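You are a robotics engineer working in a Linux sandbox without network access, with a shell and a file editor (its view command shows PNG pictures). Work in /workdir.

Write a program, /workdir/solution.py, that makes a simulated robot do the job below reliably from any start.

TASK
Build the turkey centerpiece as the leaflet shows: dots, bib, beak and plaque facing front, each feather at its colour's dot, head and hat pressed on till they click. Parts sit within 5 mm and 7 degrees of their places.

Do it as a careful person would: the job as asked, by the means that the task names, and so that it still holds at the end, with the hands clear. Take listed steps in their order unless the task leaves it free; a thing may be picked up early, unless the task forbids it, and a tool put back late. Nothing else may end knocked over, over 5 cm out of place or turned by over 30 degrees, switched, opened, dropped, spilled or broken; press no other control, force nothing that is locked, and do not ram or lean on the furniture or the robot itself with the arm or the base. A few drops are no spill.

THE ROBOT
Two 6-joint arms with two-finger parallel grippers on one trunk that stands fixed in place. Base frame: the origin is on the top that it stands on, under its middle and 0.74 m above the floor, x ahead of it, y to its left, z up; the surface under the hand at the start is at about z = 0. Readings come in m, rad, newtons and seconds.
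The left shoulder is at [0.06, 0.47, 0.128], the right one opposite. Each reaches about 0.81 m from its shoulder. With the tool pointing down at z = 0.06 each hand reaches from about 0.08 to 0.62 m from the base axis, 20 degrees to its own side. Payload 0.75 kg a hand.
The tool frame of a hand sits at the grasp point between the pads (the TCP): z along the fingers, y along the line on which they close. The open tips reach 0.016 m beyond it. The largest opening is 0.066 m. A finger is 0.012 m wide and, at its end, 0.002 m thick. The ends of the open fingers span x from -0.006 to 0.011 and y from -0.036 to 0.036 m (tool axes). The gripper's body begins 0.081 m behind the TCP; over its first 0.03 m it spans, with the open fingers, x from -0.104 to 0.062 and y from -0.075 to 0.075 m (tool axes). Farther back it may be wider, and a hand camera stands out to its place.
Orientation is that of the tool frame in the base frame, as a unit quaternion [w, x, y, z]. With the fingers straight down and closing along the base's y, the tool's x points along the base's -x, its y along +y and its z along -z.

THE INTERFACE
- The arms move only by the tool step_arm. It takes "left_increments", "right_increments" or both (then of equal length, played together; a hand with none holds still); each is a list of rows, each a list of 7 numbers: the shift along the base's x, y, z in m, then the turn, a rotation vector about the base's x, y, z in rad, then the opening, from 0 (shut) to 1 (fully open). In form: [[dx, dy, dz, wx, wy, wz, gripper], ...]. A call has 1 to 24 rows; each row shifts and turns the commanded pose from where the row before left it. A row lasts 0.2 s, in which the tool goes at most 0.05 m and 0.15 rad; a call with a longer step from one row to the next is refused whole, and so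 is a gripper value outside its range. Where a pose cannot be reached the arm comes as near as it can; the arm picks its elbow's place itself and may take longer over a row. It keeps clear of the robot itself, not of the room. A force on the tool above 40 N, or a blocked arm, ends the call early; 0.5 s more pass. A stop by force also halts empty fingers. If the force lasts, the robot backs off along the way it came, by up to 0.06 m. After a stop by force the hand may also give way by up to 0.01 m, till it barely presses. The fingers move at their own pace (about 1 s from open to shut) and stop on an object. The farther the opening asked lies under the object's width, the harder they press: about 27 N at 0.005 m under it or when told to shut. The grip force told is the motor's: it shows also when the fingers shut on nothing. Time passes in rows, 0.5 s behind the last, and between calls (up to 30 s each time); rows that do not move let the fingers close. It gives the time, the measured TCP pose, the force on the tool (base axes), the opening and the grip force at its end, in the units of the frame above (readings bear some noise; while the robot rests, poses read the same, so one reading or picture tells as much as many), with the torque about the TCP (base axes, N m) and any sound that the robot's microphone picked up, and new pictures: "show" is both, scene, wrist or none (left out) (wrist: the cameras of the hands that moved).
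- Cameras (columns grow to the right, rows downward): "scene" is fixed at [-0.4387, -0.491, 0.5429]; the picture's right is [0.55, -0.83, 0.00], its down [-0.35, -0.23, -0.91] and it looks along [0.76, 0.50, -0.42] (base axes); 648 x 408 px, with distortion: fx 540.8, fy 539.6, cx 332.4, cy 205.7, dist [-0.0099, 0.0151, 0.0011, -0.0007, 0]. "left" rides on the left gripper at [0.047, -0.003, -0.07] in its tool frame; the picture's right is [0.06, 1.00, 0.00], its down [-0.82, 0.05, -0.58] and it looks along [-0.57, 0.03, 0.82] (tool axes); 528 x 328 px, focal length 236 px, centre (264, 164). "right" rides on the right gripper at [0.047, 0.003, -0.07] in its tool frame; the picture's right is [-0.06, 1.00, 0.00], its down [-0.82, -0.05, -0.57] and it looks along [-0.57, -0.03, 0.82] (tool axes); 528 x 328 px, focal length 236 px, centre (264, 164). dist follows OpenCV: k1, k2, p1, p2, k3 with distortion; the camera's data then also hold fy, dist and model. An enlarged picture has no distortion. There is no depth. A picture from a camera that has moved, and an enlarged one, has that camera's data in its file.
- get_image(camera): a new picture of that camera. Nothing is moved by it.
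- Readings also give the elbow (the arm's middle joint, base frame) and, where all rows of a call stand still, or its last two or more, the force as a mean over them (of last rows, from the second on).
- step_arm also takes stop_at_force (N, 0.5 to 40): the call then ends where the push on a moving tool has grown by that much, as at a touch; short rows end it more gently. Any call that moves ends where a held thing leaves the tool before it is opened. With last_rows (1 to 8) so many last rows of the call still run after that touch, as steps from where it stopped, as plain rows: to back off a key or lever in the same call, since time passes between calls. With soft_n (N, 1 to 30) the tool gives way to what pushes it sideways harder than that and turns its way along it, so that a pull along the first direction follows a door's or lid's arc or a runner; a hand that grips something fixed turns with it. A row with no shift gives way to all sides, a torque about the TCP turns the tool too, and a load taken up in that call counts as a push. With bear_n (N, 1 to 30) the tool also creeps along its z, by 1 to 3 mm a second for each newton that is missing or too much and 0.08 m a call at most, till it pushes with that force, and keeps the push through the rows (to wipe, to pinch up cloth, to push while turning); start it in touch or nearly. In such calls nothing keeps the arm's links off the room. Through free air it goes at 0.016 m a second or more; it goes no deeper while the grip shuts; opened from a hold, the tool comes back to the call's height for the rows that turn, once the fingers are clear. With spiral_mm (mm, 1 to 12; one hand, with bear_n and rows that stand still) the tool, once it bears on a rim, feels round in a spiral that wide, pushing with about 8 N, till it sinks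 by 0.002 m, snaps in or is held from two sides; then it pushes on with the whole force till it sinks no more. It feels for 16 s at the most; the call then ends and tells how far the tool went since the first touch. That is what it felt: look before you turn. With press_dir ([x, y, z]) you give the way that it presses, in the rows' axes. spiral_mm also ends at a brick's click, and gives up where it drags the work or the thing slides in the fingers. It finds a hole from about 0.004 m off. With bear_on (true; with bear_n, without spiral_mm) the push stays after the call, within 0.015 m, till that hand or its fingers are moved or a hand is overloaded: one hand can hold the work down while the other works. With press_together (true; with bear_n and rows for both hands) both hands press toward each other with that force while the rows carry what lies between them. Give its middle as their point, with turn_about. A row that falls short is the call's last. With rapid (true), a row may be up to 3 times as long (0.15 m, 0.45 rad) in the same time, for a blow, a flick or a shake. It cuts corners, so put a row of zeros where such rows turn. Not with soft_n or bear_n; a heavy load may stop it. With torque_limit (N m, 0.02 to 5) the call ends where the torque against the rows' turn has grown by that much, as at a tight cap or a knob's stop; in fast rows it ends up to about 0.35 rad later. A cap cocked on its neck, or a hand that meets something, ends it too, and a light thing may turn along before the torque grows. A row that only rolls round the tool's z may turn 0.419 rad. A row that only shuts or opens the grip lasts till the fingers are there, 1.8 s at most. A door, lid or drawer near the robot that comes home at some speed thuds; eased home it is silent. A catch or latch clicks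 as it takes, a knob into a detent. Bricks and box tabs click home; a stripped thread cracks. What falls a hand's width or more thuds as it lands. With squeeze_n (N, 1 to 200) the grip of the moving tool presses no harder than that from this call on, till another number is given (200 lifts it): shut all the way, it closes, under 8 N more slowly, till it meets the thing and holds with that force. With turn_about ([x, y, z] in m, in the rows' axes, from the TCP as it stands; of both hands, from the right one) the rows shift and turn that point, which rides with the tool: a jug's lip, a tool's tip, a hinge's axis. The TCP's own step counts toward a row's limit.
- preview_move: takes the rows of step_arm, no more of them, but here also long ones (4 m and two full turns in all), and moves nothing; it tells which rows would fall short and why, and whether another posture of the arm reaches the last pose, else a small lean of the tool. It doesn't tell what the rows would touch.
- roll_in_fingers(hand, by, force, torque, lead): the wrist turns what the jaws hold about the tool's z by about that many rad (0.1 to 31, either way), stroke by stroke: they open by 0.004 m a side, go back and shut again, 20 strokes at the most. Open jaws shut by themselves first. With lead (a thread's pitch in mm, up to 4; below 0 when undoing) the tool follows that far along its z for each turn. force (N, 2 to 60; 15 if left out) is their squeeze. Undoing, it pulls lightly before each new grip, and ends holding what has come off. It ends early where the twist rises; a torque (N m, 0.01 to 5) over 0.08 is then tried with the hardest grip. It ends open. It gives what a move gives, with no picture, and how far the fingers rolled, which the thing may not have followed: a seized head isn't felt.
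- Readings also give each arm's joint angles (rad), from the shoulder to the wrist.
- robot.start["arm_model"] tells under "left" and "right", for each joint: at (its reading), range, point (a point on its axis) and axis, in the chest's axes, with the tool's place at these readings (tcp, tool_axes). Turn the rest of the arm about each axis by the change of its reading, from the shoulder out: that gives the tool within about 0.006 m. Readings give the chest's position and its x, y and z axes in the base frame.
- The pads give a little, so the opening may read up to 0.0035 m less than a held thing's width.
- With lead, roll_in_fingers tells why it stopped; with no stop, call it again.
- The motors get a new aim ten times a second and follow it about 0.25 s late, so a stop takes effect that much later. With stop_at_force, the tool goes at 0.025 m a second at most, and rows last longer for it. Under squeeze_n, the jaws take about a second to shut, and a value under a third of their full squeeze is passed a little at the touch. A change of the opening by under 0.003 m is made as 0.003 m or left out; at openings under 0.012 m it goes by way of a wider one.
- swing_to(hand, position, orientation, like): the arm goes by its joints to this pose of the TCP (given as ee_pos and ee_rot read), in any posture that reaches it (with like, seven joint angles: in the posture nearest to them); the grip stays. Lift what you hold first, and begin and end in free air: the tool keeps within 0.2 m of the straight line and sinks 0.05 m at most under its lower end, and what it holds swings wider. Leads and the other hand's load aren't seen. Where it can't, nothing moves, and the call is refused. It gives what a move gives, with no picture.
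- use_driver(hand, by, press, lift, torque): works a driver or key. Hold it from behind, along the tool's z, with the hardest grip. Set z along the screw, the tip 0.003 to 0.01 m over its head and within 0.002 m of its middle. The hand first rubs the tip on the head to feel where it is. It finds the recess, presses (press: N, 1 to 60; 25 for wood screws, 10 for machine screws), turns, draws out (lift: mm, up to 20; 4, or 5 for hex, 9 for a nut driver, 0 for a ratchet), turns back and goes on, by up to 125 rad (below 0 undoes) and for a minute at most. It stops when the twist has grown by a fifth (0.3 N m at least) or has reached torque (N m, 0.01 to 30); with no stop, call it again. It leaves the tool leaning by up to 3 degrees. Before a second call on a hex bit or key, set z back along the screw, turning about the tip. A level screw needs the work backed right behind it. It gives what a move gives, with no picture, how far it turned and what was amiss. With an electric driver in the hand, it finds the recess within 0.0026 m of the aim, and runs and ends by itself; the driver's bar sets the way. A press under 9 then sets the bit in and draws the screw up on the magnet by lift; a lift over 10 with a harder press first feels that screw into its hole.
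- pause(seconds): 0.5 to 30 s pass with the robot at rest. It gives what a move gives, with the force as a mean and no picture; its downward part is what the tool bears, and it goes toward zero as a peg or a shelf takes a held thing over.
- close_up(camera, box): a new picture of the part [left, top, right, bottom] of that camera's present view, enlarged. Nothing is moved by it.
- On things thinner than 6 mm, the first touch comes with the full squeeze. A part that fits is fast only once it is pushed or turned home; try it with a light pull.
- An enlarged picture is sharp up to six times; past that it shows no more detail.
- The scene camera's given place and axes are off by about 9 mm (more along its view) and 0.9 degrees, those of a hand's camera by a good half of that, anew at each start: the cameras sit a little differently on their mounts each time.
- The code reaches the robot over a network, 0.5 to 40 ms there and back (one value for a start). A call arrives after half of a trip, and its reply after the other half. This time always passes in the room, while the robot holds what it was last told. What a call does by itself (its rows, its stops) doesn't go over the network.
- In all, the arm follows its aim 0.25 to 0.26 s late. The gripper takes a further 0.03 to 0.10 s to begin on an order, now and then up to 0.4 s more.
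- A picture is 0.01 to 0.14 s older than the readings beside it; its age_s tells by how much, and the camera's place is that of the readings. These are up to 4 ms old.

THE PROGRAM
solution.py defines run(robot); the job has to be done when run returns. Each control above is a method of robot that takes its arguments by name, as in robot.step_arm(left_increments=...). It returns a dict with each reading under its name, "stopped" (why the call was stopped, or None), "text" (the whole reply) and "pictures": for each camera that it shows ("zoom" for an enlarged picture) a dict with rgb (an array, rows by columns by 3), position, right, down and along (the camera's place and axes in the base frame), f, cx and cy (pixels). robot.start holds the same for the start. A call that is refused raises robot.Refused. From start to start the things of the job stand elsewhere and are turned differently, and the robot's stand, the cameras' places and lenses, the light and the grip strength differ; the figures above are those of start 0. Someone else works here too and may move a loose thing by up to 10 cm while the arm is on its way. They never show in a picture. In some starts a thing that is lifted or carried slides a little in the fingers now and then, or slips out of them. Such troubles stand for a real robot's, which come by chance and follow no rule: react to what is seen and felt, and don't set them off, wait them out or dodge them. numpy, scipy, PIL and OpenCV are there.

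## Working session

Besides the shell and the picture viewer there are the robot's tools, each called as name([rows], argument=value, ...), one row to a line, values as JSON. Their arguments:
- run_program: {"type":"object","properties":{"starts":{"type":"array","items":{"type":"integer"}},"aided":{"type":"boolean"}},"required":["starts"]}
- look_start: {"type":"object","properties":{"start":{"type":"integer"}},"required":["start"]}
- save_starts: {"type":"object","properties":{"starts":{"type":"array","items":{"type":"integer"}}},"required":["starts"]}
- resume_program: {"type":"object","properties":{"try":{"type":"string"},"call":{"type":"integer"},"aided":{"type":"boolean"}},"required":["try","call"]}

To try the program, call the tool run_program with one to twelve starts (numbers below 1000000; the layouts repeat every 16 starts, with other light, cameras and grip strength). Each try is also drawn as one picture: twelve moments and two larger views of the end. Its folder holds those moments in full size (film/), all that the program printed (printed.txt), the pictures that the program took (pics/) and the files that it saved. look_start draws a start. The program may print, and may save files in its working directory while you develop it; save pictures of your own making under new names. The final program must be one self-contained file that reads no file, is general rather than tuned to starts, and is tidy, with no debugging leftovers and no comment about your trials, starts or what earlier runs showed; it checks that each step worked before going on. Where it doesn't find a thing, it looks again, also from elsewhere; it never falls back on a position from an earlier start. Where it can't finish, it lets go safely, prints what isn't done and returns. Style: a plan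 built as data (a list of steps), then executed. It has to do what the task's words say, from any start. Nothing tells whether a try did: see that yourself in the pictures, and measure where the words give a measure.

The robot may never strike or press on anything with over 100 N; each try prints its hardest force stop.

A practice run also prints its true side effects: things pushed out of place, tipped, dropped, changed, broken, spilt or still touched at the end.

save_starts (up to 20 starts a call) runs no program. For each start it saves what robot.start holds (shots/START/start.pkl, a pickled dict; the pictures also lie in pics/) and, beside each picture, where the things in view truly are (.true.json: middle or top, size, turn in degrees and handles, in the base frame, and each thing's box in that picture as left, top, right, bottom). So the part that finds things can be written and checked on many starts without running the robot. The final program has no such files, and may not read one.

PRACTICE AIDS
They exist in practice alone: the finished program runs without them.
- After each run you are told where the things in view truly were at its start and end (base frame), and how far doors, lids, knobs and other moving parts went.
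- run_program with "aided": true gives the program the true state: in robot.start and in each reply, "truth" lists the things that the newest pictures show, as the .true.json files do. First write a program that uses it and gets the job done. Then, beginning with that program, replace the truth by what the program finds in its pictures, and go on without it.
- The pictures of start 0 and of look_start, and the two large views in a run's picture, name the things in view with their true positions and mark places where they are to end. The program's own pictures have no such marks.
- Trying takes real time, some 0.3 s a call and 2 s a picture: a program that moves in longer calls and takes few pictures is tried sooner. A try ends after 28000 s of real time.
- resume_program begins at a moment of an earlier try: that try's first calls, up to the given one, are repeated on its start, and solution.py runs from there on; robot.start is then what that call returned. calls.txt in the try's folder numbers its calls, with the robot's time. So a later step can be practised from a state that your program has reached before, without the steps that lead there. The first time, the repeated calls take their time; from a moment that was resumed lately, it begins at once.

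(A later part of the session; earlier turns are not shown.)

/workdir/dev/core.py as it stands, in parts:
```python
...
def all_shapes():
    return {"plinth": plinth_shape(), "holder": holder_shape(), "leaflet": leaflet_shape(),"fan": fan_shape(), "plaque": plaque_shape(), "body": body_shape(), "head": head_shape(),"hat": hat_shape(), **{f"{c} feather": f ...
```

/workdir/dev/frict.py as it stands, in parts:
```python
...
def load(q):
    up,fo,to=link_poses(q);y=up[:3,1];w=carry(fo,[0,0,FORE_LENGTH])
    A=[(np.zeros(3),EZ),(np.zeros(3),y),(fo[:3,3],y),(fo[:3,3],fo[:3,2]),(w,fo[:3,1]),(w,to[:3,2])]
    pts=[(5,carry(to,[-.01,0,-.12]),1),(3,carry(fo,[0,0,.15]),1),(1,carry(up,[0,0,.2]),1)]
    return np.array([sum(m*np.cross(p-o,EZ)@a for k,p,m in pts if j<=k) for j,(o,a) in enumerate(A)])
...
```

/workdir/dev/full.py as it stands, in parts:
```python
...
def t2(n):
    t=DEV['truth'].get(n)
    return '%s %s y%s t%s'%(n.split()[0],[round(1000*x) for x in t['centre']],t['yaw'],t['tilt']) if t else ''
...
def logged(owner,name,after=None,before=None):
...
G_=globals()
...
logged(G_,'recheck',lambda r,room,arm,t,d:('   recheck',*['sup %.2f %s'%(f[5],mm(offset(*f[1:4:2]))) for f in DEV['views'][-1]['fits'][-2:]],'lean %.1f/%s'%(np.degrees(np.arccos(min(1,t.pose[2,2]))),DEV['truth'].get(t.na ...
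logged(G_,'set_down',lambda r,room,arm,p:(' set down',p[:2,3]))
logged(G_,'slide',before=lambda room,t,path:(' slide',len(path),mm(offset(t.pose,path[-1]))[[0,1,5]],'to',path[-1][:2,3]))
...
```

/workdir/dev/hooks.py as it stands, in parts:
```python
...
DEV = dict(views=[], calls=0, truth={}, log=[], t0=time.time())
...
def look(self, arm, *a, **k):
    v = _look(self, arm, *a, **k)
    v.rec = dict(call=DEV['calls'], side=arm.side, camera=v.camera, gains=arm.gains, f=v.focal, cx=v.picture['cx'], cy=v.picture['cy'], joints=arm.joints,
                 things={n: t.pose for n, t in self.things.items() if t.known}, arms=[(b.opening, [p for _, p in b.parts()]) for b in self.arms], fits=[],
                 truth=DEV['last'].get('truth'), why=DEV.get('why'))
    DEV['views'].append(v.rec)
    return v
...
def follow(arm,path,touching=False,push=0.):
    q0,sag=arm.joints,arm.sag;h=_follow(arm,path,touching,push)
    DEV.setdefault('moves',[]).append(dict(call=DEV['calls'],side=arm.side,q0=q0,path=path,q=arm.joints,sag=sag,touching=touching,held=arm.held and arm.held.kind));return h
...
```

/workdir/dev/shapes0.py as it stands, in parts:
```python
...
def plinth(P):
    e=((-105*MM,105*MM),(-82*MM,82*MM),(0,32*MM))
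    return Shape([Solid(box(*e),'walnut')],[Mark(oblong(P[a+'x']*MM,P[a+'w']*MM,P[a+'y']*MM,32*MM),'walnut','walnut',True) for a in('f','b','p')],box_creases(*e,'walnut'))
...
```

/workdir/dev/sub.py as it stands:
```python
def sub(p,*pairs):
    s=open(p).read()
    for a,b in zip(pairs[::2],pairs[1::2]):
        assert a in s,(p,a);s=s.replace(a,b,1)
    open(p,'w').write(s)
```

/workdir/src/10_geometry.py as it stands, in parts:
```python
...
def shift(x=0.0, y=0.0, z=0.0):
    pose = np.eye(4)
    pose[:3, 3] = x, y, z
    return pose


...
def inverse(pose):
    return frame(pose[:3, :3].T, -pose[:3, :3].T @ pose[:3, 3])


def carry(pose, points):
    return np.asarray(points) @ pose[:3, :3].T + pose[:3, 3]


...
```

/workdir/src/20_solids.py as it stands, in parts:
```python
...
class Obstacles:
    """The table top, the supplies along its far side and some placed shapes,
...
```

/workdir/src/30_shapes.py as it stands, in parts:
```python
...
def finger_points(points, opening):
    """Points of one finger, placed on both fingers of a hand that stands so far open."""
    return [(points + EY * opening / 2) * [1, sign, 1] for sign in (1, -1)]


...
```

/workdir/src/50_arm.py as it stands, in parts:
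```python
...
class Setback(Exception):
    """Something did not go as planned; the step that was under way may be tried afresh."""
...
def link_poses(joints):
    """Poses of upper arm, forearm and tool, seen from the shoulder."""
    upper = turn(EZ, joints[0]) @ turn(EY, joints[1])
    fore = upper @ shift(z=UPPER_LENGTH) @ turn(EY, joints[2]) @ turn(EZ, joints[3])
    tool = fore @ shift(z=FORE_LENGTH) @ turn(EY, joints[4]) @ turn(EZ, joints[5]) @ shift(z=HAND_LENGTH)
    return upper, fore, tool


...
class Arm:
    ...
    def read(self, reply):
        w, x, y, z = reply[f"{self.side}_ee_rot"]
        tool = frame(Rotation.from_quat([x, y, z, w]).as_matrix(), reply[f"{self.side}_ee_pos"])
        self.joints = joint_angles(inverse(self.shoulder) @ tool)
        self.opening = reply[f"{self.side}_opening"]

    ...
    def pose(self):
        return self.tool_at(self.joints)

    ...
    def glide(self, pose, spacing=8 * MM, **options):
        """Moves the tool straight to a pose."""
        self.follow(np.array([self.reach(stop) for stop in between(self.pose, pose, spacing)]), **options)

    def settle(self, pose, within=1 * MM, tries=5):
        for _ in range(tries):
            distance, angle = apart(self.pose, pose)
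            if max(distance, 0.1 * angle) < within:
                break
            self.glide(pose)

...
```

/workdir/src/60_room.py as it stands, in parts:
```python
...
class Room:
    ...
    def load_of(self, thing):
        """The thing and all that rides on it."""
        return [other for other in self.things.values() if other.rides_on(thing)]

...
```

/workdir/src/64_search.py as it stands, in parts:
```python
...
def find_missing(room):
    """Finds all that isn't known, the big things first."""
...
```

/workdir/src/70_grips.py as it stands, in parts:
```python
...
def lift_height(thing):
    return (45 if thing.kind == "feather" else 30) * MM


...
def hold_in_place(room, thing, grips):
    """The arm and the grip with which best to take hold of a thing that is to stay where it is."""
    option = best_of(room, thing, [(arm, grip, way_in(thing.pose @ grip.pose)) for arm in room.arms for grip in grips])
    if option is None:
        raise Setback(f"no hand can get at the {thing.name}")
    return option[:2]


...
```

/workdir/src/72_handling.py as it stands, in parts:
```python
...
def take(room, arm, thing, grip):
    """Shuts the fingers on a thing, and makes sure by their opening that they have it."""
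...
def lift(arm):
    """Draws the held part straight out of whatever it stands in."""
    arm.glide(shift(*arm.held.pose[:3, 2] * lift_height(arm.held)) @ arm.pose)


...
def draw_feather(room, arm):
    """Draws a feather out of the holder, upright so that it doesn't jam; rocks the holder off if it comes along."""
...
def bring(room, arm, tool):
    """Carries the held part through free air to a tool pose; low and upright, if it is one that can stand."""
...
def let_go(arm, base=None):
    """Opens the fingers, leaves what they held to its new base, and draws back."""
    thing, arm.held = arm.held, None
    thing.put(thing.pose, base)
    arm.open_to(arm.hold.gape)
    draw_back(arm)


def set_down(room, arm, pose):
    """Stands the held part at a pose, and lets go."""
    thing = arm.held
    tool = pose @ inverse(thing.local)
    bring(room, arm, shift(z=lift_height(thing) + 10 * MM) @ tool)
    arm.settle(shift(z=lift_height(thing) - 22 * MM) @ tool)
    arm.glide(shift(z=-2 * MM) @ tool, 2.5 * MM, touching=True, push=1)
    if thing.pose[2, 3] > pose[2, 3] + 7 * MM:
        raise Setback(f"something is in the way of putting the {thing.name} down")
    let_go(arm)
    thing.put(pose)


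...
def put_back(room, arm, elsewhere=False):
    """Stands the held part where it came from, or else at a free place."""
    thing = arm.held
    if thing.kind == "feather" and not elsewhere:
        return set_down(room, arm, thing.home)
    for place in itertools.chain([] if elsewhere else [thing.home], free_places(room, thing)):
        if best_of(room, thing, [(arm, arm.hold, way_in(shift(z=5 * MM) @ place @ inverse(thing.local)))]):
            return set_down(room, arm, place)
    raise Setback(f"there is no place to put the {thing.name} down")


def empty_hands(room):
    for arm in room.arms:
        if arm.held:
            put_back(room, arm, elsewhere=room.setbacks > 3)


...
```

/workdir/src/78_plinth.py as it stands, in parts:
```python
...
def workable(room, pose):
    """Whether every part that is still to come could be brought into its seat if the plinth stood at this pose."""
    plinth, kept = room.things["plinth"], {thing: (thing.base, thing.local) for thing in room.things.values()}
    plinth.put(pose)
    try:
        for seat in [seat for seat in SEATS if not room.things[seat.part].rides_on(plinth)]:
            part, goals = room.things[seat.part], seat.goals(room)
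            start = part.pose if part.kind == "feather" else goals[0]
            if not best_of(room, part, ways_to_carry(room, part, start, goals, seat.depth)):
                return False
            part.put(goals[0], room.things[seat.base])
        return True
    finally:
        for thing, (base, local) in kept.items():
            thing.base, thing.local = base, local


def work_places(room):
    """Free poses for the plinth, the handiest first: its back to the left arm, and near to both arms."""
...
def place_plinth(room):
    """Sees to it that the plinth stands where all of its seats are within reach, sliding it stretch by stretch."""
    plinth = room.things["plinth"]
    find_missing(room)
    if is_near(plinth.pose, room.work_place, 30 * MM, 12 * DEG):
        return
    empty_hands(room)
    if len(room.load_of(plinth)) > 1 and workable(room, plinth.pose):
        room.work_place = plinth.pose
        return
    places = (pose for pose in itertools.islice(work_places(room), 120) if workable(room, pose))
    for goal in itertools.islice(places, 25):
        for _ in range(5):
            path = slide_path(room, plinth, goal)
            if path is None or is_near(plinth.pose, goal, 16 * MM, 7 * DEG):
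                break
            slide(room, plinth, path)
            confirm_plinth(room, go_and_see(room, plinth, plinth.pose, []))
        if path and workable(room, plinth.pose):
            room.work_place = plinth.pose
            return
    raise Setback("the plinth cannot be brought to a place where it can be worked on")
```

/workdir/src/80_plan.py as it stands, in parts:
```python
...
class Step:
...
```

```bash
cd /workdir && python3 - <<'EOF'
exec(open('/workdir/dev/sub.py').read())
sub('src/72_handling.py',
'''def set_down(room, arm, pose):
    """Stands the held part at a pose, and lets go."""
    thing = arm.held
    tool = pose @ inverse(thing.local)
    bring(room, arm, shift(z=lift_height(thing) + 10 * MM) @ tool)
    arm.settle(shift(z=lift_height(thing) - 22 * MM) @ tool)
    arm.glide(shift(z=-2 * MM) @ tool, 2.5 * MM, touching=True, push=1)
    if thing.pose[2, 3] > pose[2, 3] + 7 * MM:
        raise Setback(f"something is in the way of putting the {thing.name} down")
    let_go(arm)
    thing.put(pose)
''',
'''def feel_down(arm, pose):
    """Lowers the held part towards a pose till something bears it; returns how far above the pose that was."""
    tool = pose @ inverse(arm.held.local)
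    arm.settle(shift(z=32 * MM) @ tool)
    for height in np.arange(28, -13, -4) * MM:
        arm.glide(shift(z=height) @ tool, touching=True, push=1)
        if arm.pose[2, 3] > tool[2, 3] + height + 4 * MM:
            break
    arm.follow([arm.joints], touching=True, push=1)
    return arm.pose[2, 3] - tool[2, 3]


def set_down(room, arm, pose, holder=None):
    """Stands the held part at a pose on the table or in the holder, and lets go.
    It may have slid in the fingers, so the table is felt for, and a slot is also sought to both sides."""
    thing = arm.held
    bring(room, arm, shift(z=lift_height(thing) + 10 * MM) @ pose @ inverse(thing.local))
    asides, highest = ((0, 4, -4, 8, -8), 14) if holder else ((0,), 25)
    if not any(feel_down(arm, pose @ shift(x=aside * MM)) < highest * MM for aside in asides):
        raise Setback(f"something is in the way of putting the {thing.name} down")
    let_go(arm)
    thing.put(pose, holder)
''',
'''        return set_down(room, arm, thing.home)
''','''        return set_down(room, arm, thing.home, room.things["holder"])
''')
sub('src/78_plinth.py',
'''    plinth.put(pose)
    try:
''','''    loads = {arm: arm.held for arm in room.arms if arm.held}
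    plinth.put(pose)
    for arm, thing in loads.items():
        thing.put(thing.home)
        arm.held = None
    try:
''',
'''            thing.base, thing.local = base, local
''','''            thing.base, thing.local = base, local
        for arm, thing in loads.items():
            arm.held = thing
''',
'''    empty_hands(room)
    if len(room.load_of(plinth)) > 1 and workable(room, plinth.pose):
        room.work_place = plinth.pose
        return
''','''    if len(room.load_of(plinth)) > 1 and workable(room, plinth.pose):
        room.work_place = plinth.pose
        return
    empty_hands(room)
''')
sub('dev/full.py',"logged(G_,'set_down',lambda r,room,arm,p:(' set down',p[:2,3]))","logged(G_,'set_down',lambda r,room,arm,p,*a:(' set down',p[:2,3]))\nlogged(G_,'feel_down',lambda r,arm,p:('   felt %.1f'%(r/MM),DEV['felt'][arm.side+'_ft_force'],t2(arm.held.name)))")
EOF
grep -n "\.home" src/*.py
cat > dev/putback.py <<'EOF'
# dev: takes parts, falsifies the hold as a slide would, and puts them back
def trial(name,slid,aside=0):
    def do(room):
        find_missing(room);thing=room.things[name]
        if thing.base not in room.arms:
            arm,grip=hold_in_place(room,thing,GRIPS[thing.kind]);take(room,arm,thing,grip)
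            draw_feather(room,arm) if thing.kind=='feather' else lift(arm)
            thing.put(thing.pose@shift(aside*MM,0,slid*MM),arm)
        arm=thing.base;a=t2(name);n=len(DEV['log']);put_back(room,arm);room.look(arm)
        f=max(np.linalg.norm(r[arm.side+'_ft_force']) for c,_,r in DEV['log'][n:] if arm.side+'_ft_force' in r)
        print(name,slid,aside,arm.side,'force %.0f'%f,t2(name))
    return Step(name,do)
PLAN[:]=[PLAN[0],PLAN[1],trial('body',20),trial('body',0),trial('fan',16),trial('plaque',8),trial('head',-6),trial('hat',6),trial('red feather',0),trial('green feather',8,6),trial('pink feather',0,-8),trial('red feather',0,3),PLAN[-1]]
EOF
./build.sh dev/hooks.py dev/full.py dev/putback.py
```

```text
src/60_room.py:14:        self.base = self.local = self.last_seen = self.home = None
src/72_handling.py:37:        thing.home = thing.pose
src/72_handling.py:65:    feather.home = shift(z=in_slot[2, 3] - SLOT_MIDDLE) @ level(in_slot)
src/72_handling.py:66:    if apart(feather.pose, feather.home)[1] > 3 * DEG:
src/72_handling.py:67:        arm.glide(feather.home @ arm.hold.pose, 2.5 * MM, touching=True)
src/72_handling.py:159:        return set_down(room, arm, thing.home, room.things["holder"])
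src/72_handling.py:160:    for place in itertools.chain([] if elsewhere else [thing.home], free_places(room, thing)):
src/78_plinth.py:17:        thing.put(thing.home)
```

run_program(starts=[1002,7,12], aided=true)

```text
start 1002: the program ran to its end; ended at 860 s after 507 calls; force stops 0; side effects: none; picture: runs/039_start1002/film.png
truly, at the start (base frame, m): turkey plinth middle [0.299, -0.017, 0.016], turned 54.0 degrees; tail fan middle [0.505, -0.274, 0.041], turned -109.0 degrees; purple feather middle [0.271, 0.317, 0.066], turned -64.0 degrees; red feather middle [0.203, 0.25, 0.066], turned -64.0 degrees; orange feather middle [0.149, 0.361, 0.066], turned -64.0 degrees; yellow feather middle [0.298, 0.261, 0.066], turned -64.0 degrees; green feather middle [0.231, 0.194, 0.066], turned -64.0 degrees; teal feather middle [0.243, 0.373, 0.066], turned -64.0 degrees; pink feather middle [0.176, 0.305, 0.066], turned -64.0 degrees; turkey body middle [0.078, -0.308, 0.045], turned 72.0 degrees; thanks plaque middle [0.298, -0.366, 0.018], turned -82.0 degrees; turkey head middle [0.372, -0.34, 0.021], turned -174.0 degrees; pilgrim hat middle [0.346, -0.526, 0.014], turned -58.0 degrees; feather holder middle [0.23, 0.297, 0.013], turned -64.0 degrees; turkey leaflet middle [0.567, 0.354, 0.133], turned -87.0 degrees
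truly, at the end (base frame, m): turkey plinth middle [0.299, -0.017, 0.016], turned 54.0 degrees; tail fan middle [0.508, -0.272, 0.041], turned -109.0 degrees; purple feather middle [0.269, 0.32, 0.066], turned -65.0 degrees; red feather middle [0.203, 0.248, 0.066], turned -65.0 degrees; orange feather middle [0.148, 0.365, 0.066], turned -65.0 degrees; yellow feather middle [0.296, 0.264, 0.066], turned -65.0 degrees; green feather middle [0.228, 0.095, 0.021], turned -161.0 degrees; teal feather middle [0.242, 0.376, 0.066], turned -65.0 degrees; pink feather middle [0.177, 0.304, 0.066], turned -65.0 degrees; turkey body middle [0.078, -0.308, 0.045], turned 72.0 degrees; thanks plaque middle [0.3, -0.365, 0.018], turned -82.0 degrees; turkey head middle [0.373, -0.34, 0.021], turned -174.0 degrees; pilgrim hat middle [0.345, -0.526, 0.014], turned -57.0 degrees; turkey leaflet middle [0.567, 0.354, 0.133], turned -87.0 degrees; feather holder middle [0.228, 0.301, 0.013], turned -65.0 degrees
body 20 0 right force 31 body [78, -308, 45] y72.0 t0
body 0 0 right force 32 body [78, -308, 45] y72.0 t0
fan 16 0 right force 8 fan [508, -272, 41] y-109.0 t0
plaque 8 0 right force 23 plaque [300, -365, 18] y-82.0 t0
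head -6 0 right force 12 head [373, -340, 21] y-174.0 t0
hat 6 0 right force 22 hat [345, -526, 14] y-57.0 t0
red feather 0 0 left force 13 red [203, 250, 66] y-64.0 t0
Setback at 'green feather': something is in the way of putting the green feather down.
green feather 8 6 left force 10 green [228, 95, 21] y-161.0 t106
pink feather 0 -8 left force 17 pink [177, 304, 66] y-65.0 t6
red feather 0 3 left force 13 red [203, 248, 66] y-65.0 t6
The turkey is built.
BAD **fan 384.7/-163/0 **yel 262.2/61/0 **gre 131.7/-35/86 **ora 392.7/61/-20 **red 289.9/61/-34 **pur 382.6/61/-60 **tea 314.8/61/-40 **pin 252.7/61/-54 **bod 366.1/18/0 **hea 342.8/132/0 **hat 528.6/0/0 **pla 317.0/-136/0

start 7: the program ran to its end; ended at 1287 s after 568 calls; force stops 0; side effects: none; picture: runs/039_start7/film.png
truly, at the start (base frame, m): turkey plinth middle [0.359, 0.048, 0.016], turned 80.0 degrees; tail fan middle [0.485, -0.281, 0.041], turned -57.0 degrees; purple feather middle [0.326, 0.332, 0.066], turned -87.0 degrees; red feather middle [0.238, 0.296, 0.066], turned -87.0 degrees; orange feather middle [0.231, 0.419, 0.066], turned -87.0 degrees; yellow feather middle [0.329, 0.27, 0.066], turned -87.0 degrees; green feather middle [0.241, 0.234, 0.066], turned -87.0 degrees; teal feather middle [0.322, 0.394, 0.066], turned -87.0 degrees; pink feather middle [0.234, 0.357, 0.066], turned -87.0 degrees; thanks plaque middle [0.097, -0.174, 0.018], turned -94.0 degrees; turkey head middle [0.395, -0.252, 0.021], turned -8.0 degrees; pilgrim hat middle [0.313, -0.361, 0.014], turned -98.0 degrees; feather holder middle [0.281, 0.329, 0.013], turned -87.0 degrees; turkey leaflet middle [0.62, 0.316, 0.133], turned -88.0 degrees; yellow tempera bottle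 middle [0.685, -0.45, 0.071], turned 0.0 degrees; brown tempera bottle middle [0.705, -0.54, 0.071], turned 0.0 degrees
truly, at the end (base frame, m): turkey plinth middle [0.359, 0.048, 0.016], turned 80.0 degrees; tail fan middle [0.485, -0.281, 0.041], turned -57.0 degrees; purple feather middle [0.326, 0.332, 0.066], turned -87.0 degrees; red feather middle [0.238, 0.296, 0.066], turned -87.0 degrees; orange feather middle [0.231, 0.419, 0.066], turned -87.0 degrees; yellow feather middle [0.329, 0.27, 0.066], turned -87.0 degrees; green feather middle [0.241, 0.234, 0.066], turned -87.0 degrees; teal feather middle [0.322, 0.394, 0.066], turned -87.0 degrees; pink feather middle [0.234, 0.357, 0.066], turned -87.0 degrees; turkey body middle [0.374, -0.136, 0.026], turned -153.0 degrees; thanks plaque middle [0.097, -0.174, 0.018], turned -94.0 degrees; turkey head middle [0.395, -0.252, 0.021], turned -8.0 degrees; pilgrim hat middle [0.313, -0.361, 0.014], turned -98.0 degrees; feather holder middle [0.281, 0.329, 0.013], turned -87.0 degrees; turkey leaflet middle [0.62, 0.316, 0.133], turned -88.0 degrees; yellow tempera bottle middle [0.685, -0.45, 0.071], turned 0.0 degrees
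Setback at 'body': the body is not where it was.
Setback at 'body': the body is nowhere to be seen.
Setback at 'body': the body is nowhere to be seen.
Setback at 'body': the body is nowhere to be seen.
Setback at 'body': the body is nowhere to be seen.
Setback at 'body': the body is nowhere to be seen.
Not done: body; body; fan; plaque; head; hat; red feather; green feather; pink feather; red feather
BAD **fan 384.7/-137/0 **yel 226.0/13/0 **gre 171.4/13/-20 **ora 407.0/13/-20 **red 312.0/13/-40 **pur 364.3/13/-60 **tea 276.0/13/-40 **pin 229.5/13/-60 **bod 188.4/127/77 **hea 318.1/-88/0 **hat 434.6/0/0 **pla 385.1/-174/0

start 12: the program ran to its end; ended at 801 s after 465 calls; force stops 0; side effects: none; picture: runs/039_start12/film.png
truly, at the start (base frame, m): turkey plinth middle [0.387, -0.028, 0.016], turned -103.0 degrees; tail fan middle [0.559, -0.243, 0.041], turned -93.0 degrees; purple feather middle [0.479, 0.301, 0.066], turned -83.0 degrees; red feather middle [0.393, 0.26, 0.066], turned -83.0 degrees; orange feather middle [0.379, 0.383, 0.066], turned -83.0 degrees; yellow feather middle [0.486, 0.239, 0.066], turned -83.0 degrees; green feather middle [0.4, 0.198, 0.066], turned -83.0 degrees; teal feather middle [0.472, 0.362, 0.066], turned -83.0 degrees; pink feather middle [0.386, 0.321, 0.066], turned -83.0 degrees; turkey body middle [0.246, -0.222, 0.045], turned -93.0 degrees; thanks plaque middle [0.147, -0.259, 0.018], turned -88.0 degrees; turkey head middle [0.389, -0.277, 0.021], turned -108.0 degrees; pilgrim hat middle [0.335, -0.494, 0.014], turned 51.0 degrees; feather holder middle [0.434, 0.296, 0.013], turned -83.0 degrees; turkey leaflet middle [0.668, 0.263, 0.133], turned -90.0 degrees
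truly, at the end (base frame, m): turkey plinth middle [0.387, -0.028, 0.016], turned -103.0 degrees; tail fan middle [0.559, -0.242, 0.041], turned -94.0 degrees; purple feather middle [0.479, 0.301, 0.066], turned -84.0 degrees; red feather middle [0.393, 0.261, 0.066], turned -83.0 degrees; orange feather middle [0.379, 0.384, 0.066], turned -84.0 degrees; yellow feather middle [0.486, 0.24, 0.066], turned -84.0 degrees; green feather middle [0.4, 0.193, 0.066], turned -84.0 degrees; teal feather middle [0.472, 0.363, 0.066], turned -84.0 degrees; pink feather middle [0.387, 0.317, 0.066], turned -84.0 degrees; turkey body middle [0.245, -0.223, 0.045], turned -93.0 degrees; thanks plaque middle [0.147, -0.26, 0.018], turned -88.0 degrees; turkey head middle [0.389, -0.277, 0.021], turned -109.0 degrees; pilgrim hat middle [0.334, -0.495, 0.014], turned 52.0 degrees; feather holder middle [0.434, 0.296, 0.013], turned -84.0 degrees
body 20 0 right force 12 body [246, -222, 45] y-93.0 t0
body 0 0 right force 12 body [245, -223, 45] y-93.0 t0
fan 16 0 right force 6 fan [559, -242, 41] y-94.0 t0
plaque 8 0 right force 24 plaque [147, -260, 18] y-88.0 t0
head -6 0 right force 10 head [389, -277, 21] y-109.0 t0
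hat 6 0 right force 16 hat [334, -495, 14] y52.0 t0
red feather 0 0 left force 11 red [393, 260, 66] y-83.0 t0
green feather 8 6 left force 9 green [400, 194, 66] y-84.0 t6
Setback at 'pink feather': something is in the way of putting the pink feather down.
pink feather 0 -8 left force 13 pink [387, 317, 66] y-83.0 t6
red feather 0 3 left force 10 red [393, 261, 66] y-83.0 t0
The turkey is built.
BAD **fan 234.1/9/0 **yel 293.4/19/0 **gre 278.1/19/-14 **ora 402.4/19/-20 **red 250.7/20/-40 **pur 256.7/19/-60 **tea 472.6/19/-40 **pin 446.0/19/-53 **bod 241.3/10/0 **hea 271.9/-6/0 **hat 490.6/0/0 **pla 306.0/15/0
```

```bash
cd /workdir && head -40 runs/039_start7/dev.txt | cut -c1-170; python3 - <<'EOF'
import pickle
log,truth=pickle.load(open('/workdir/runs/039_start7/log.pkl','rb'))
last=None
for i,(c,a,r) in enumerate(log,1):
    for t in r.get('truth') or []:
        if 'body' in t['name']:
            s=(t['centre'],t['yaw'],t['tilt'])
            if s!=last: print(i,c,s)
            last=s
    if r.get('heard'): print(i,r['heard'])
EOF
grep -h "felt\|==" runs/039_start1002/dev.txt runs/039_start12/dev.txt | cut -c1-120
```

```text
[0] == learn how the arms and cameras err t 0 cpu 1
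[39]  identify plinth [0.35 0.02] True sup 0.99
[81] == find the kit t 190 cpu 10
[103]  identify leaflet [0.66 0.32] True sup 0.86
[107]  identify holder [0.28 0.34] True sup 0.80
[114]  identify fan [ 0.48 -0.28] True sup 0.94
[117]  identify body [ 0.44 -0.13] True sup 0.63
[121]  identify plaque [ 0.1  -0.17] True sup 0.99
[128]  identify head [ 0.39 -0.25] True sup 0.92
[131]  identify hat [ 0.31 -0.36] True sup 0.96
[131] == body t 294 cpu 23
[134] !! SETBACK in recheck : the body is not where it was
[144]  identify body [ 0.44 -0.13] False sup 0.17
[171]  identify body [ 0.37 -0.12] False sup 0.21
[180]  identify body [ 0.73 -0.55] False sup 0.06
[187]  identify body [ 0.66 -0.45] False sup 0.07
[194]  identify body [ 0.7  -0.37] False sup 0.19
[216] !! SETBACK in do : the body is nowhere to be seen
[230]  identify body [ 0.44 -0.13] False sup 0.16
[258]  identify body [ 0.37 -0.12] False sup 0.22
[265]  identify body [ 0.73 -0.54] False sup 0.19
[271]  identify body [ 0.68 -0.45] False sup 0.05
[278]  identify body [ 0.7  -0.37] False sup 0.06
[306]  identify body [0.33 0.25] False sup -1.00
[306] !! SETBACK in do : the body is nowhere to be seen
[317]  identify body [ 0.44 -0.13] False sup 0.27
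[345]  identify body [ 0.36 -0.11] False sup 0.24
[354]  identify body [ 0.73 -0.56] False sup 0.06
[362]  identify body [ 0.67 -0.45] False sup 0.21
[370]  identify body [ 0.69 -0.36] False sup 0.08
[398]  identify body [ 0.48 -0.26] False sup 0.16
[403]  identify body [0.33 0.29] False sup -1.00
[403] !! SETBACK in do : the body is nowhere to be seen
[414]  identify body [ 0.44 -0.13] False sup 0.29
[442]  identify body [ 0.37 -0.13] False sup 0.28
[448]  identify body [ 0.73 -0.55] False sup 0.13
[455]  identify body [ 0.67 -0.45] False sup 0.06
[463]  identify body [ 0.69 -0.36] False sup 0.07
[486] !! SETBACK in do : the body is nowhere to be seen
[496]  identify body [ 0.44 -0.13] False sup 0.18
7 get_image ([0.436, -0.131, 0.045], -143.0, 0)
122 step_arm ([0.347, -0.097, 0.046], -152.0, 27)
123 get_image ([0.348, -0.098, 0.046], -152.0, 29)
124 close_up ([0.368, -0.136, 0.024], -152.0, 105)
125 step_arm ([0.374, -0.136, 0.026], -153.0, 77)
[0] == learn how the arms and cameras err t 0 cpu 1
[87] == find the kit t 204 cpu 9
[138] == body t 306 cpu 22
[154]    felt 19.1 [0.1, -0.7, -0.4] body [78, -308, 46] y72.0 t0
[158] == body t 339 cpu 23
[179]    felt -0.9 [0.3, 4.3, -1.7] body [78, -308, 46] y72.0 t0
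[183] == fan t 373 cpu 23
[205]    felt 15.5 [3.8, 1.5, 1.7] fan [508, -272, 41] y-109.0 t0
[209] == plaque t 416 cpu 23
[232]    felt 7.0 [-0.5, -2.0, 2.1] plaque [300, -365, 18] y-82.0 t0
[236] == head t 458 cpu 24
[266]    felt -6.3 [-0.9, -0.2, -0.7] head [373, -340, 21] y-174.0 t0
[270] == hat t 514 cpu 24
[294]    felt 9.9 [-3.6, 0.7, 2.5] hat [345, -526, 14] y-57.0 t0
[298] == red feather t 557 cpu 25
[324]    felt -0.4 [2.0, -2.6, 1.3] red [204, 247, 66] y-64.0 t3
[328] == green feather t 607 cpu 26
[345]    felt 27.5 [1.1, -1.1, -0.5] green [228, 196, 85] y-64.0 t3
[352]    felt 27.1 [-1.9, 3.8, -1.3] green [229, 194, 85] y-64.0 t6
[360]    felt 26.9 [2.1, -0.8, 0.1] green [226, 203, 85] y-64.0 t9
[366]    felt 26.3 [-0.8, -0.5, -2.0] green [229, 193, 85] y-64.0 t11
[374]    felt 25.3 [-0.3, -2.1, 0.8] green [223, 209, 85] y-64.0 t14
[384]    felt 24.1 [1.1, -2.0, 1.9] green [225, 202, 84] y-63.0 t17
[391]    felt 22.2 [-1.1, 1.9, -0.7] green [227, 198, 83] y-63.0 t21
[397]    felt 20.6 [-0.2, 2.2, -0.9] green [224, 208, 82] y-64.0 t24
[407]    felt 17.9 [-1.1, -0.3, -1.2] green [228, 196, 80] y-64.0 t28
[419]    felt 13.2 [2.0, -4.8, 0.1] green [220, 214, 77] y-64.0 t35
[423] == pink feather t 738 cpu 26
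[443]    felt 19.4 [2.8, -0.2, 0.0] pink [179, 298, 86] y-64.0 t4
[451]    felt 18.4 [-0.1, 1.5, -0.6] pink [180, 298, 85] y-64.0 t9
[460]    felt 17.6 [-2.0, 2.0, 1.0] pink [177, 306, 85] y-65.0 t12
[471]    felt 6.3 [-2.8, 3.6, -0.5] pink [180, 298, 74] y-65.0 t14
[475] == red feather t 812 cpu 27
[501]    felt -0.8 [1.6, 0.4, 1.9] red [201, 251, 66] y-64.0 t3
[505] == take the hands away t 853 cpu 27
[0] == learn how the arms and cameras err t 0 cpu 1
[86] == find the kit t 197 cpu 9
[138] == body t 311 cpu 22
[152]    felt 20.3 [0.2, 1.7, 0.4] body [246, -222, 46] y-93.0 t0
[156] == body t 339 cpu 23
[175]    felt 0.3 [-0.1, -0.9, -0.5] body [245, -223, 45] y-93.0 t0
[179] == fan t 370 cpu 23
[198]    felt 16.8 [-2.4, -1.4, -1.0] fan [559, -242, 41] y-94.0 t0
[202] == plaque t 414 cpu 24
[222]    felt 5.5 [-0.8, 0.9, -0.8] plaque [147, -260, 18] y-88.0 t0
[226] == head t 454 cpu 24
[253]    felt -6.5 [0.6, 0.0, -0.6] head [389, -277, 21] y-109.0 t0
[257] == hat t 501 cpu 25
[278]    felt 4.2 [-0.1, 0.5, 0.3] hat [334, -495, 14] y52.0 t0
[282] == red feather t 543 cpu 26
[309]    felt -0.2 [-1.6, 0.6, -1.5] red [393, 260, 66] y-83.0 t0
[313] == green feather t 591 cpu 26
[332]    felt 27.9 [0.4, -1.2, -0.4] green [399, 203, 86] y-83.0 t0
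[338]    felt 27.6 [1.4, -0.6, -0.9] green [399, 199, 85] y-83.0 t2
[343]    felt 27.5 [0.6, -0.4, -0.8] green [398, 208, 86] y-83.0 t3
[354]    felt 7.4 [-0.7, 1.5, -0.4] green [400, 196, 66] y-83.0 t4
[358] == pink feather t 651 cpu 26
[376]    felt 20.0 [-3.6, 2.4, -0.8] pink [389, 313, 86] y-83.0 t1
[383]    felt 20.1 [4.1, -0.8, 0.4] pink [390, 308, 86] y-83.0 t1
[391]    felt 19.6 [-2.5, 0.5, -0.9] pink [388, 317, 86] y-83.0 t2
[399]    felt 19.6 [1.9, -0.5, -0.5] pink [392, 305, 86] y-83.0 t3
[410]    felt 19.1 [3.7, -1.2, -0.3] pink [386, 322, 85] y-83.0 t5
[427]    felt -0.5 [-0.7, -0.5, -0.3] pink [387, 317, 66] y-83.0 t6
[431] == red feather t 752 cpu 27
[447]    felt 19.4 [1.5, -0.6, 0.7] red [393, 262, 85] y-82.0 t1
[460]    felt -0.5 [-3.3, 1.3, -0.8] red [394, 259, 66] y-82.0 t2
[464] == take the hands away t 796 cpu 27
```

View /workdir/runs/039_start7/film.png

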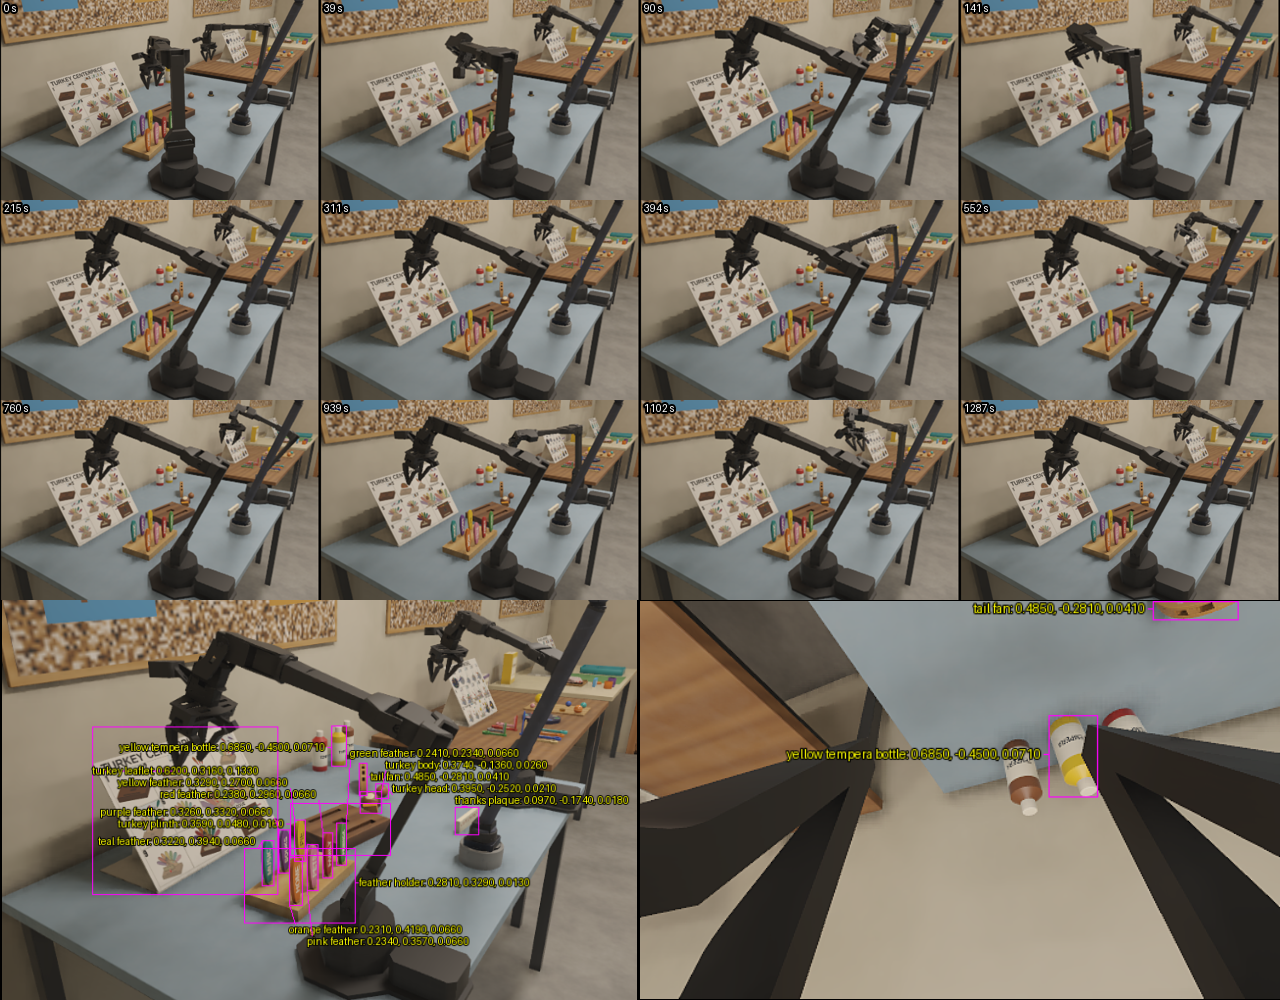

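```bash
cd /workdir && cat > /tmp/q.py <<'EOF'
exec(open('/workdir/dev/core.py').read())
run='runs/039_start7'
log,truth=pickle.load(open(run+'/log.pkl','rb'));M=pickle.load(open(run+'/moves.pkl','rb'))
S=all_shapes()
for i in range(114,128):
    c,a,r=log[i-1];b=[t for t in r.get('truth') or [] if 'body' in t['name']]
    print(i,c,r.get('t'),r.get('right_ee_pos'),r.get('right_ft_force'),b and (b[0]['centre'],b[0]['tilt']))
for m in M:
    if 116<m['call']<126:
        sh=shift(.06,.47 if m['side']=='left' else -.47,.128)
        ob=Obstacles([(S['body'],shift(.436,-.131))]);out=[]
        for q in m['path']:
            u,f,t=sh@link_poses(q);P=np.r_[carry(t,np.vstack([PALM_POINTS,*finger_points(FINGER_POINTS,.066)])),carry(f,FOREARM.skin)]
            out.append((np.linalg.norm(P-[.436,-.131,.05],axis=1).min(),P[:,2].min()))
        print(m['call'],m['side'],len(out),np.min(out,0).round(3))
EOF
python3 /tmp/q.py; cat dev/jumps.py
```

```text
114 close_up None None None ([0.436, -0.131, 0.045], 0)
115 step_arm 267.1 [0.3705, -0.2338, 0.168] [-2.9, -1.5, -0.3] ([0.436, -0.131, 0.045], 0)
116 get_image None None None ([0.436, -0.131, 0.045], 0)
117 close_up None None None ([0.436, -0.131, 0.045], 0)
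118 step_arm 273.9 [0.275, -0.1661, 0.1808] [-5.3, -3.7, -2.3] ([0.436, -0.131, 0.045], 0)
119 step_arm 274.6 [0.2751, -0.166, 0.181] [3.7, 1.4, 0.0] ([0.436, -0.131, 0.045], 0)
120 get_image None None None ([0.436, -0.131, 0.045], 0)
121 close_up None None None ([0.436, -0.131, 0.045], 0)
122 step_arm 278.6 [0.388, -0.191, 0.1578] [-0.6, -0.3, -0.6] ([0.347, -0.097, 0.046], 27)
123 get_image None None None ([0.348, -0.098, 0.046], 29)
124 close_up None None None ([0.368, -0.136, 0.024], 105)
125 step_arm 284.9 [0.4159, -0.3308, 0.1582] [-2.9, -0.4, -0.1] ([0.374, -0.136, 0.026], 77)
126 step_arm 288.0 [0.4119, -0.3968, 0.1668] [2.5, -0.5, -0.5] ([0.374, -0.136, 0.026], 77)
127 get_image None None None ([0.374, -0.136, 0.026], 77)
119 right 11 [0.15 0.14]
122 right 7 [0.11 0.13]
import sys,pickle,glob,numpy as np
for f in sorted(glob.glob('runs/%s*/log.pkl'%(sys.argv[1] if sys.argv[1:] else ''))):
    try: L,_=pickle.load(open(f,'rb'))
    except Exception: continue
    last={};touched=set()
    for i,(n,a,r) in enumerate(L):
        for t in r.get('truth') or []:
            k=t['name'];c=np.array(t['centre'])
            if k in last and k not in touched:
                j,p=last[k];d=np.linalg.norm(c-p)
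                near=min([np.linalg.norm(np.array(x[2][s+'_ee_pos'])-p) for x in L[max(0,j-3):i+1] for s in('left','right') if s+'_ee_pos' in x[2]] or [9])
                if d>.012 and near>.06 and abs(c[2]-p[2])<.004: print(f[5:-8],k,'calls',j+1,i+1,'moved %.0f mm'%(d*1e3),'nearest hand %.2f'%near)
                if d>.004 and near<.06: touched.add(k)
            last[k]=(i,c)
```

```bash
cd /workdir && for p in 02 03; do python3 dev/jumps.py $p; done | grep -v feather | cut -c1-140; python3 - <<'EOF'
import pickle,glob
n=0
for f in sorted(glob.glob('/workdir/runs/0[123]*/log.pkl')):
    try: L,T=pickle.load(open(f,'rb'))
    except Exception: continue
    if not T: continue
    n+=1
    for k,t in T.items():
        if t['tilt']>62 and 'feather' not in k or 'feather' in k and t['centre'][2]<0.04: print(f[14:-8],k,t['centre'],t['yaw'],t['tilt'],t['foot_top_z'])
print(n)
EOF
```

```text
022_start1 pilgrim hat calls 634 635 moved 28 mm nearest hand 0.08
024_start14 turkey body calls 438 439 moved 96 mm nearest hand 0.07
025_start20 turkey body calls 137 138 moved 71 mm nearest hand 0.11
025_start23 pilgrim hat calls 556 557 moved 80 mm nearest hand 0.07
025_start26 turkey body calls 428 429 moved 53 mm nearest hand 0.11
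028_start31 turkey plinth calls 154 155 moved 65 mm nearest hand 0.09
028_start7 pilgrim hat calls 527 528 moved 97 mm nearest hand 0.07
034_start103 pilgrim hat calls 599 600 moved 59 mm nearest hand 0.07
034_start103 pilgrim hat calls 601 602 moved 21 mm nearest hand 0.11
039_start7 turkey body calls 121 122 moved 95 mm nearest hand 0.14
013_start0 yellow feather [0.224, 0.158, 0.004] 32.0 90 [0.0, 0.008]
013_start14 fan [0.291, 0.053, 0.041] 26.0 90 [0.032, 0.051]
013_start14 yellow feather [0.249, 0.174, 0.004] 15.0 90 [0.0, 0.008]
013_start5 fan [0.257, 0.164, 0.009] 36.0 90 [0.0, 0.019]
013_start5 purple feather [0.17, 0.026, 0.029] -143.0 112 [-0.008, 0.067]
013_start5 yellow feather [0.247, 0.045, 0.036] -42.0 90 [0.032, 0.04]
013_start8 fan [0.25, 0.152, 0.009] 27.0 90 [0.0, 0.019]
013_start8 purple feather [0.161, 0.071, 0.014] -59.0 100 [0.0, 0.028]
013_start8 yellow feather [0.491, 0.174, 0.004] -36.0 90 [0.0, 0.008]
018_start8 head [0.538, 0.285, 0.015] -153.0 123 [-0.018, 0.047]
021_start0 body [0.748, -0.215, 0.026] -174.0 77 [-0.011, 0.064]
022_start1 plaque [0.372, 0.003, 0.038] 27.0 90 [0.032, 0.044]
022_start6 head [0.231, -0.063, 0.046] -38.0 123 [0.014, 0.079]
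025_start19 fan [0.262, 0.142, 0.029] 25.0 121 [-0.002, 0.061]
025_start21 head [0.228, -0.047, 0.02] -178.0 101 [-0.013, 0.054]
027_start36 fan [0.606, -0.651, 0.009] 56.0 90 [0.0, 0.019]
028_start49 orange feather [0.177, 0.452, 0.004] 6.0 90 [0.0, 0.008]
028_start49 plaque [0.249, -0.126, 0.006] -125.0 90 [0.0, 0.012]
029_start17 orange feather [0.171, 0.44, 0.014] 82.0 85 [-0.007, 0.035]
030_start65 purple feather [-0.3, -0.028, -0.736] -54.0 90 [-0.74, -0.732]
030_start65 red feather [-0.638, 0.279, -0.736] 46.0 90 [-0.74, -0.732]
030_start65 orange feather [0.185, 0.515, 0.004] 14.0 90 [0.0, 0.008]
030_start65 yellow feather [-0.021, 0.448, -0.736] 74.0 90 [-0.74, -0.732]
030_start65 green feather [-0.42, 0.292, -0.736] 85.0 90 [-0.74, -0.732]
030_start65 teal feather [0.103, 0.251, -0.736] 92.0 90 [-0.74, -0.732]
030_start65 pink feather [0.095, 0.014, 0.004] 33.0 90 [0.0, 0.008]
031_start17 teal feather [0.402, 0.449, 0.004] 31.0 90 [0.0, 0.008]
032_start81 body [0.456, -0.191, 0.023] -108.0 97 [-0.011, 0.058]
032_start81 plaque [0.212, -0.103, 0.006] -119.0 90 [0.0, 0.012]
032_start81 head [0.269, -0.116, 0.015] -124.0 123 [-0.018, 0.047]
039_start1002 green feather [0.228, 0.095, 0.021] -161.0 106 [-0.003, 0.045]
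039_start7 body [0.374, -0.136, 0.026] -153.0 77 [-0.011, 0.064]
146
```

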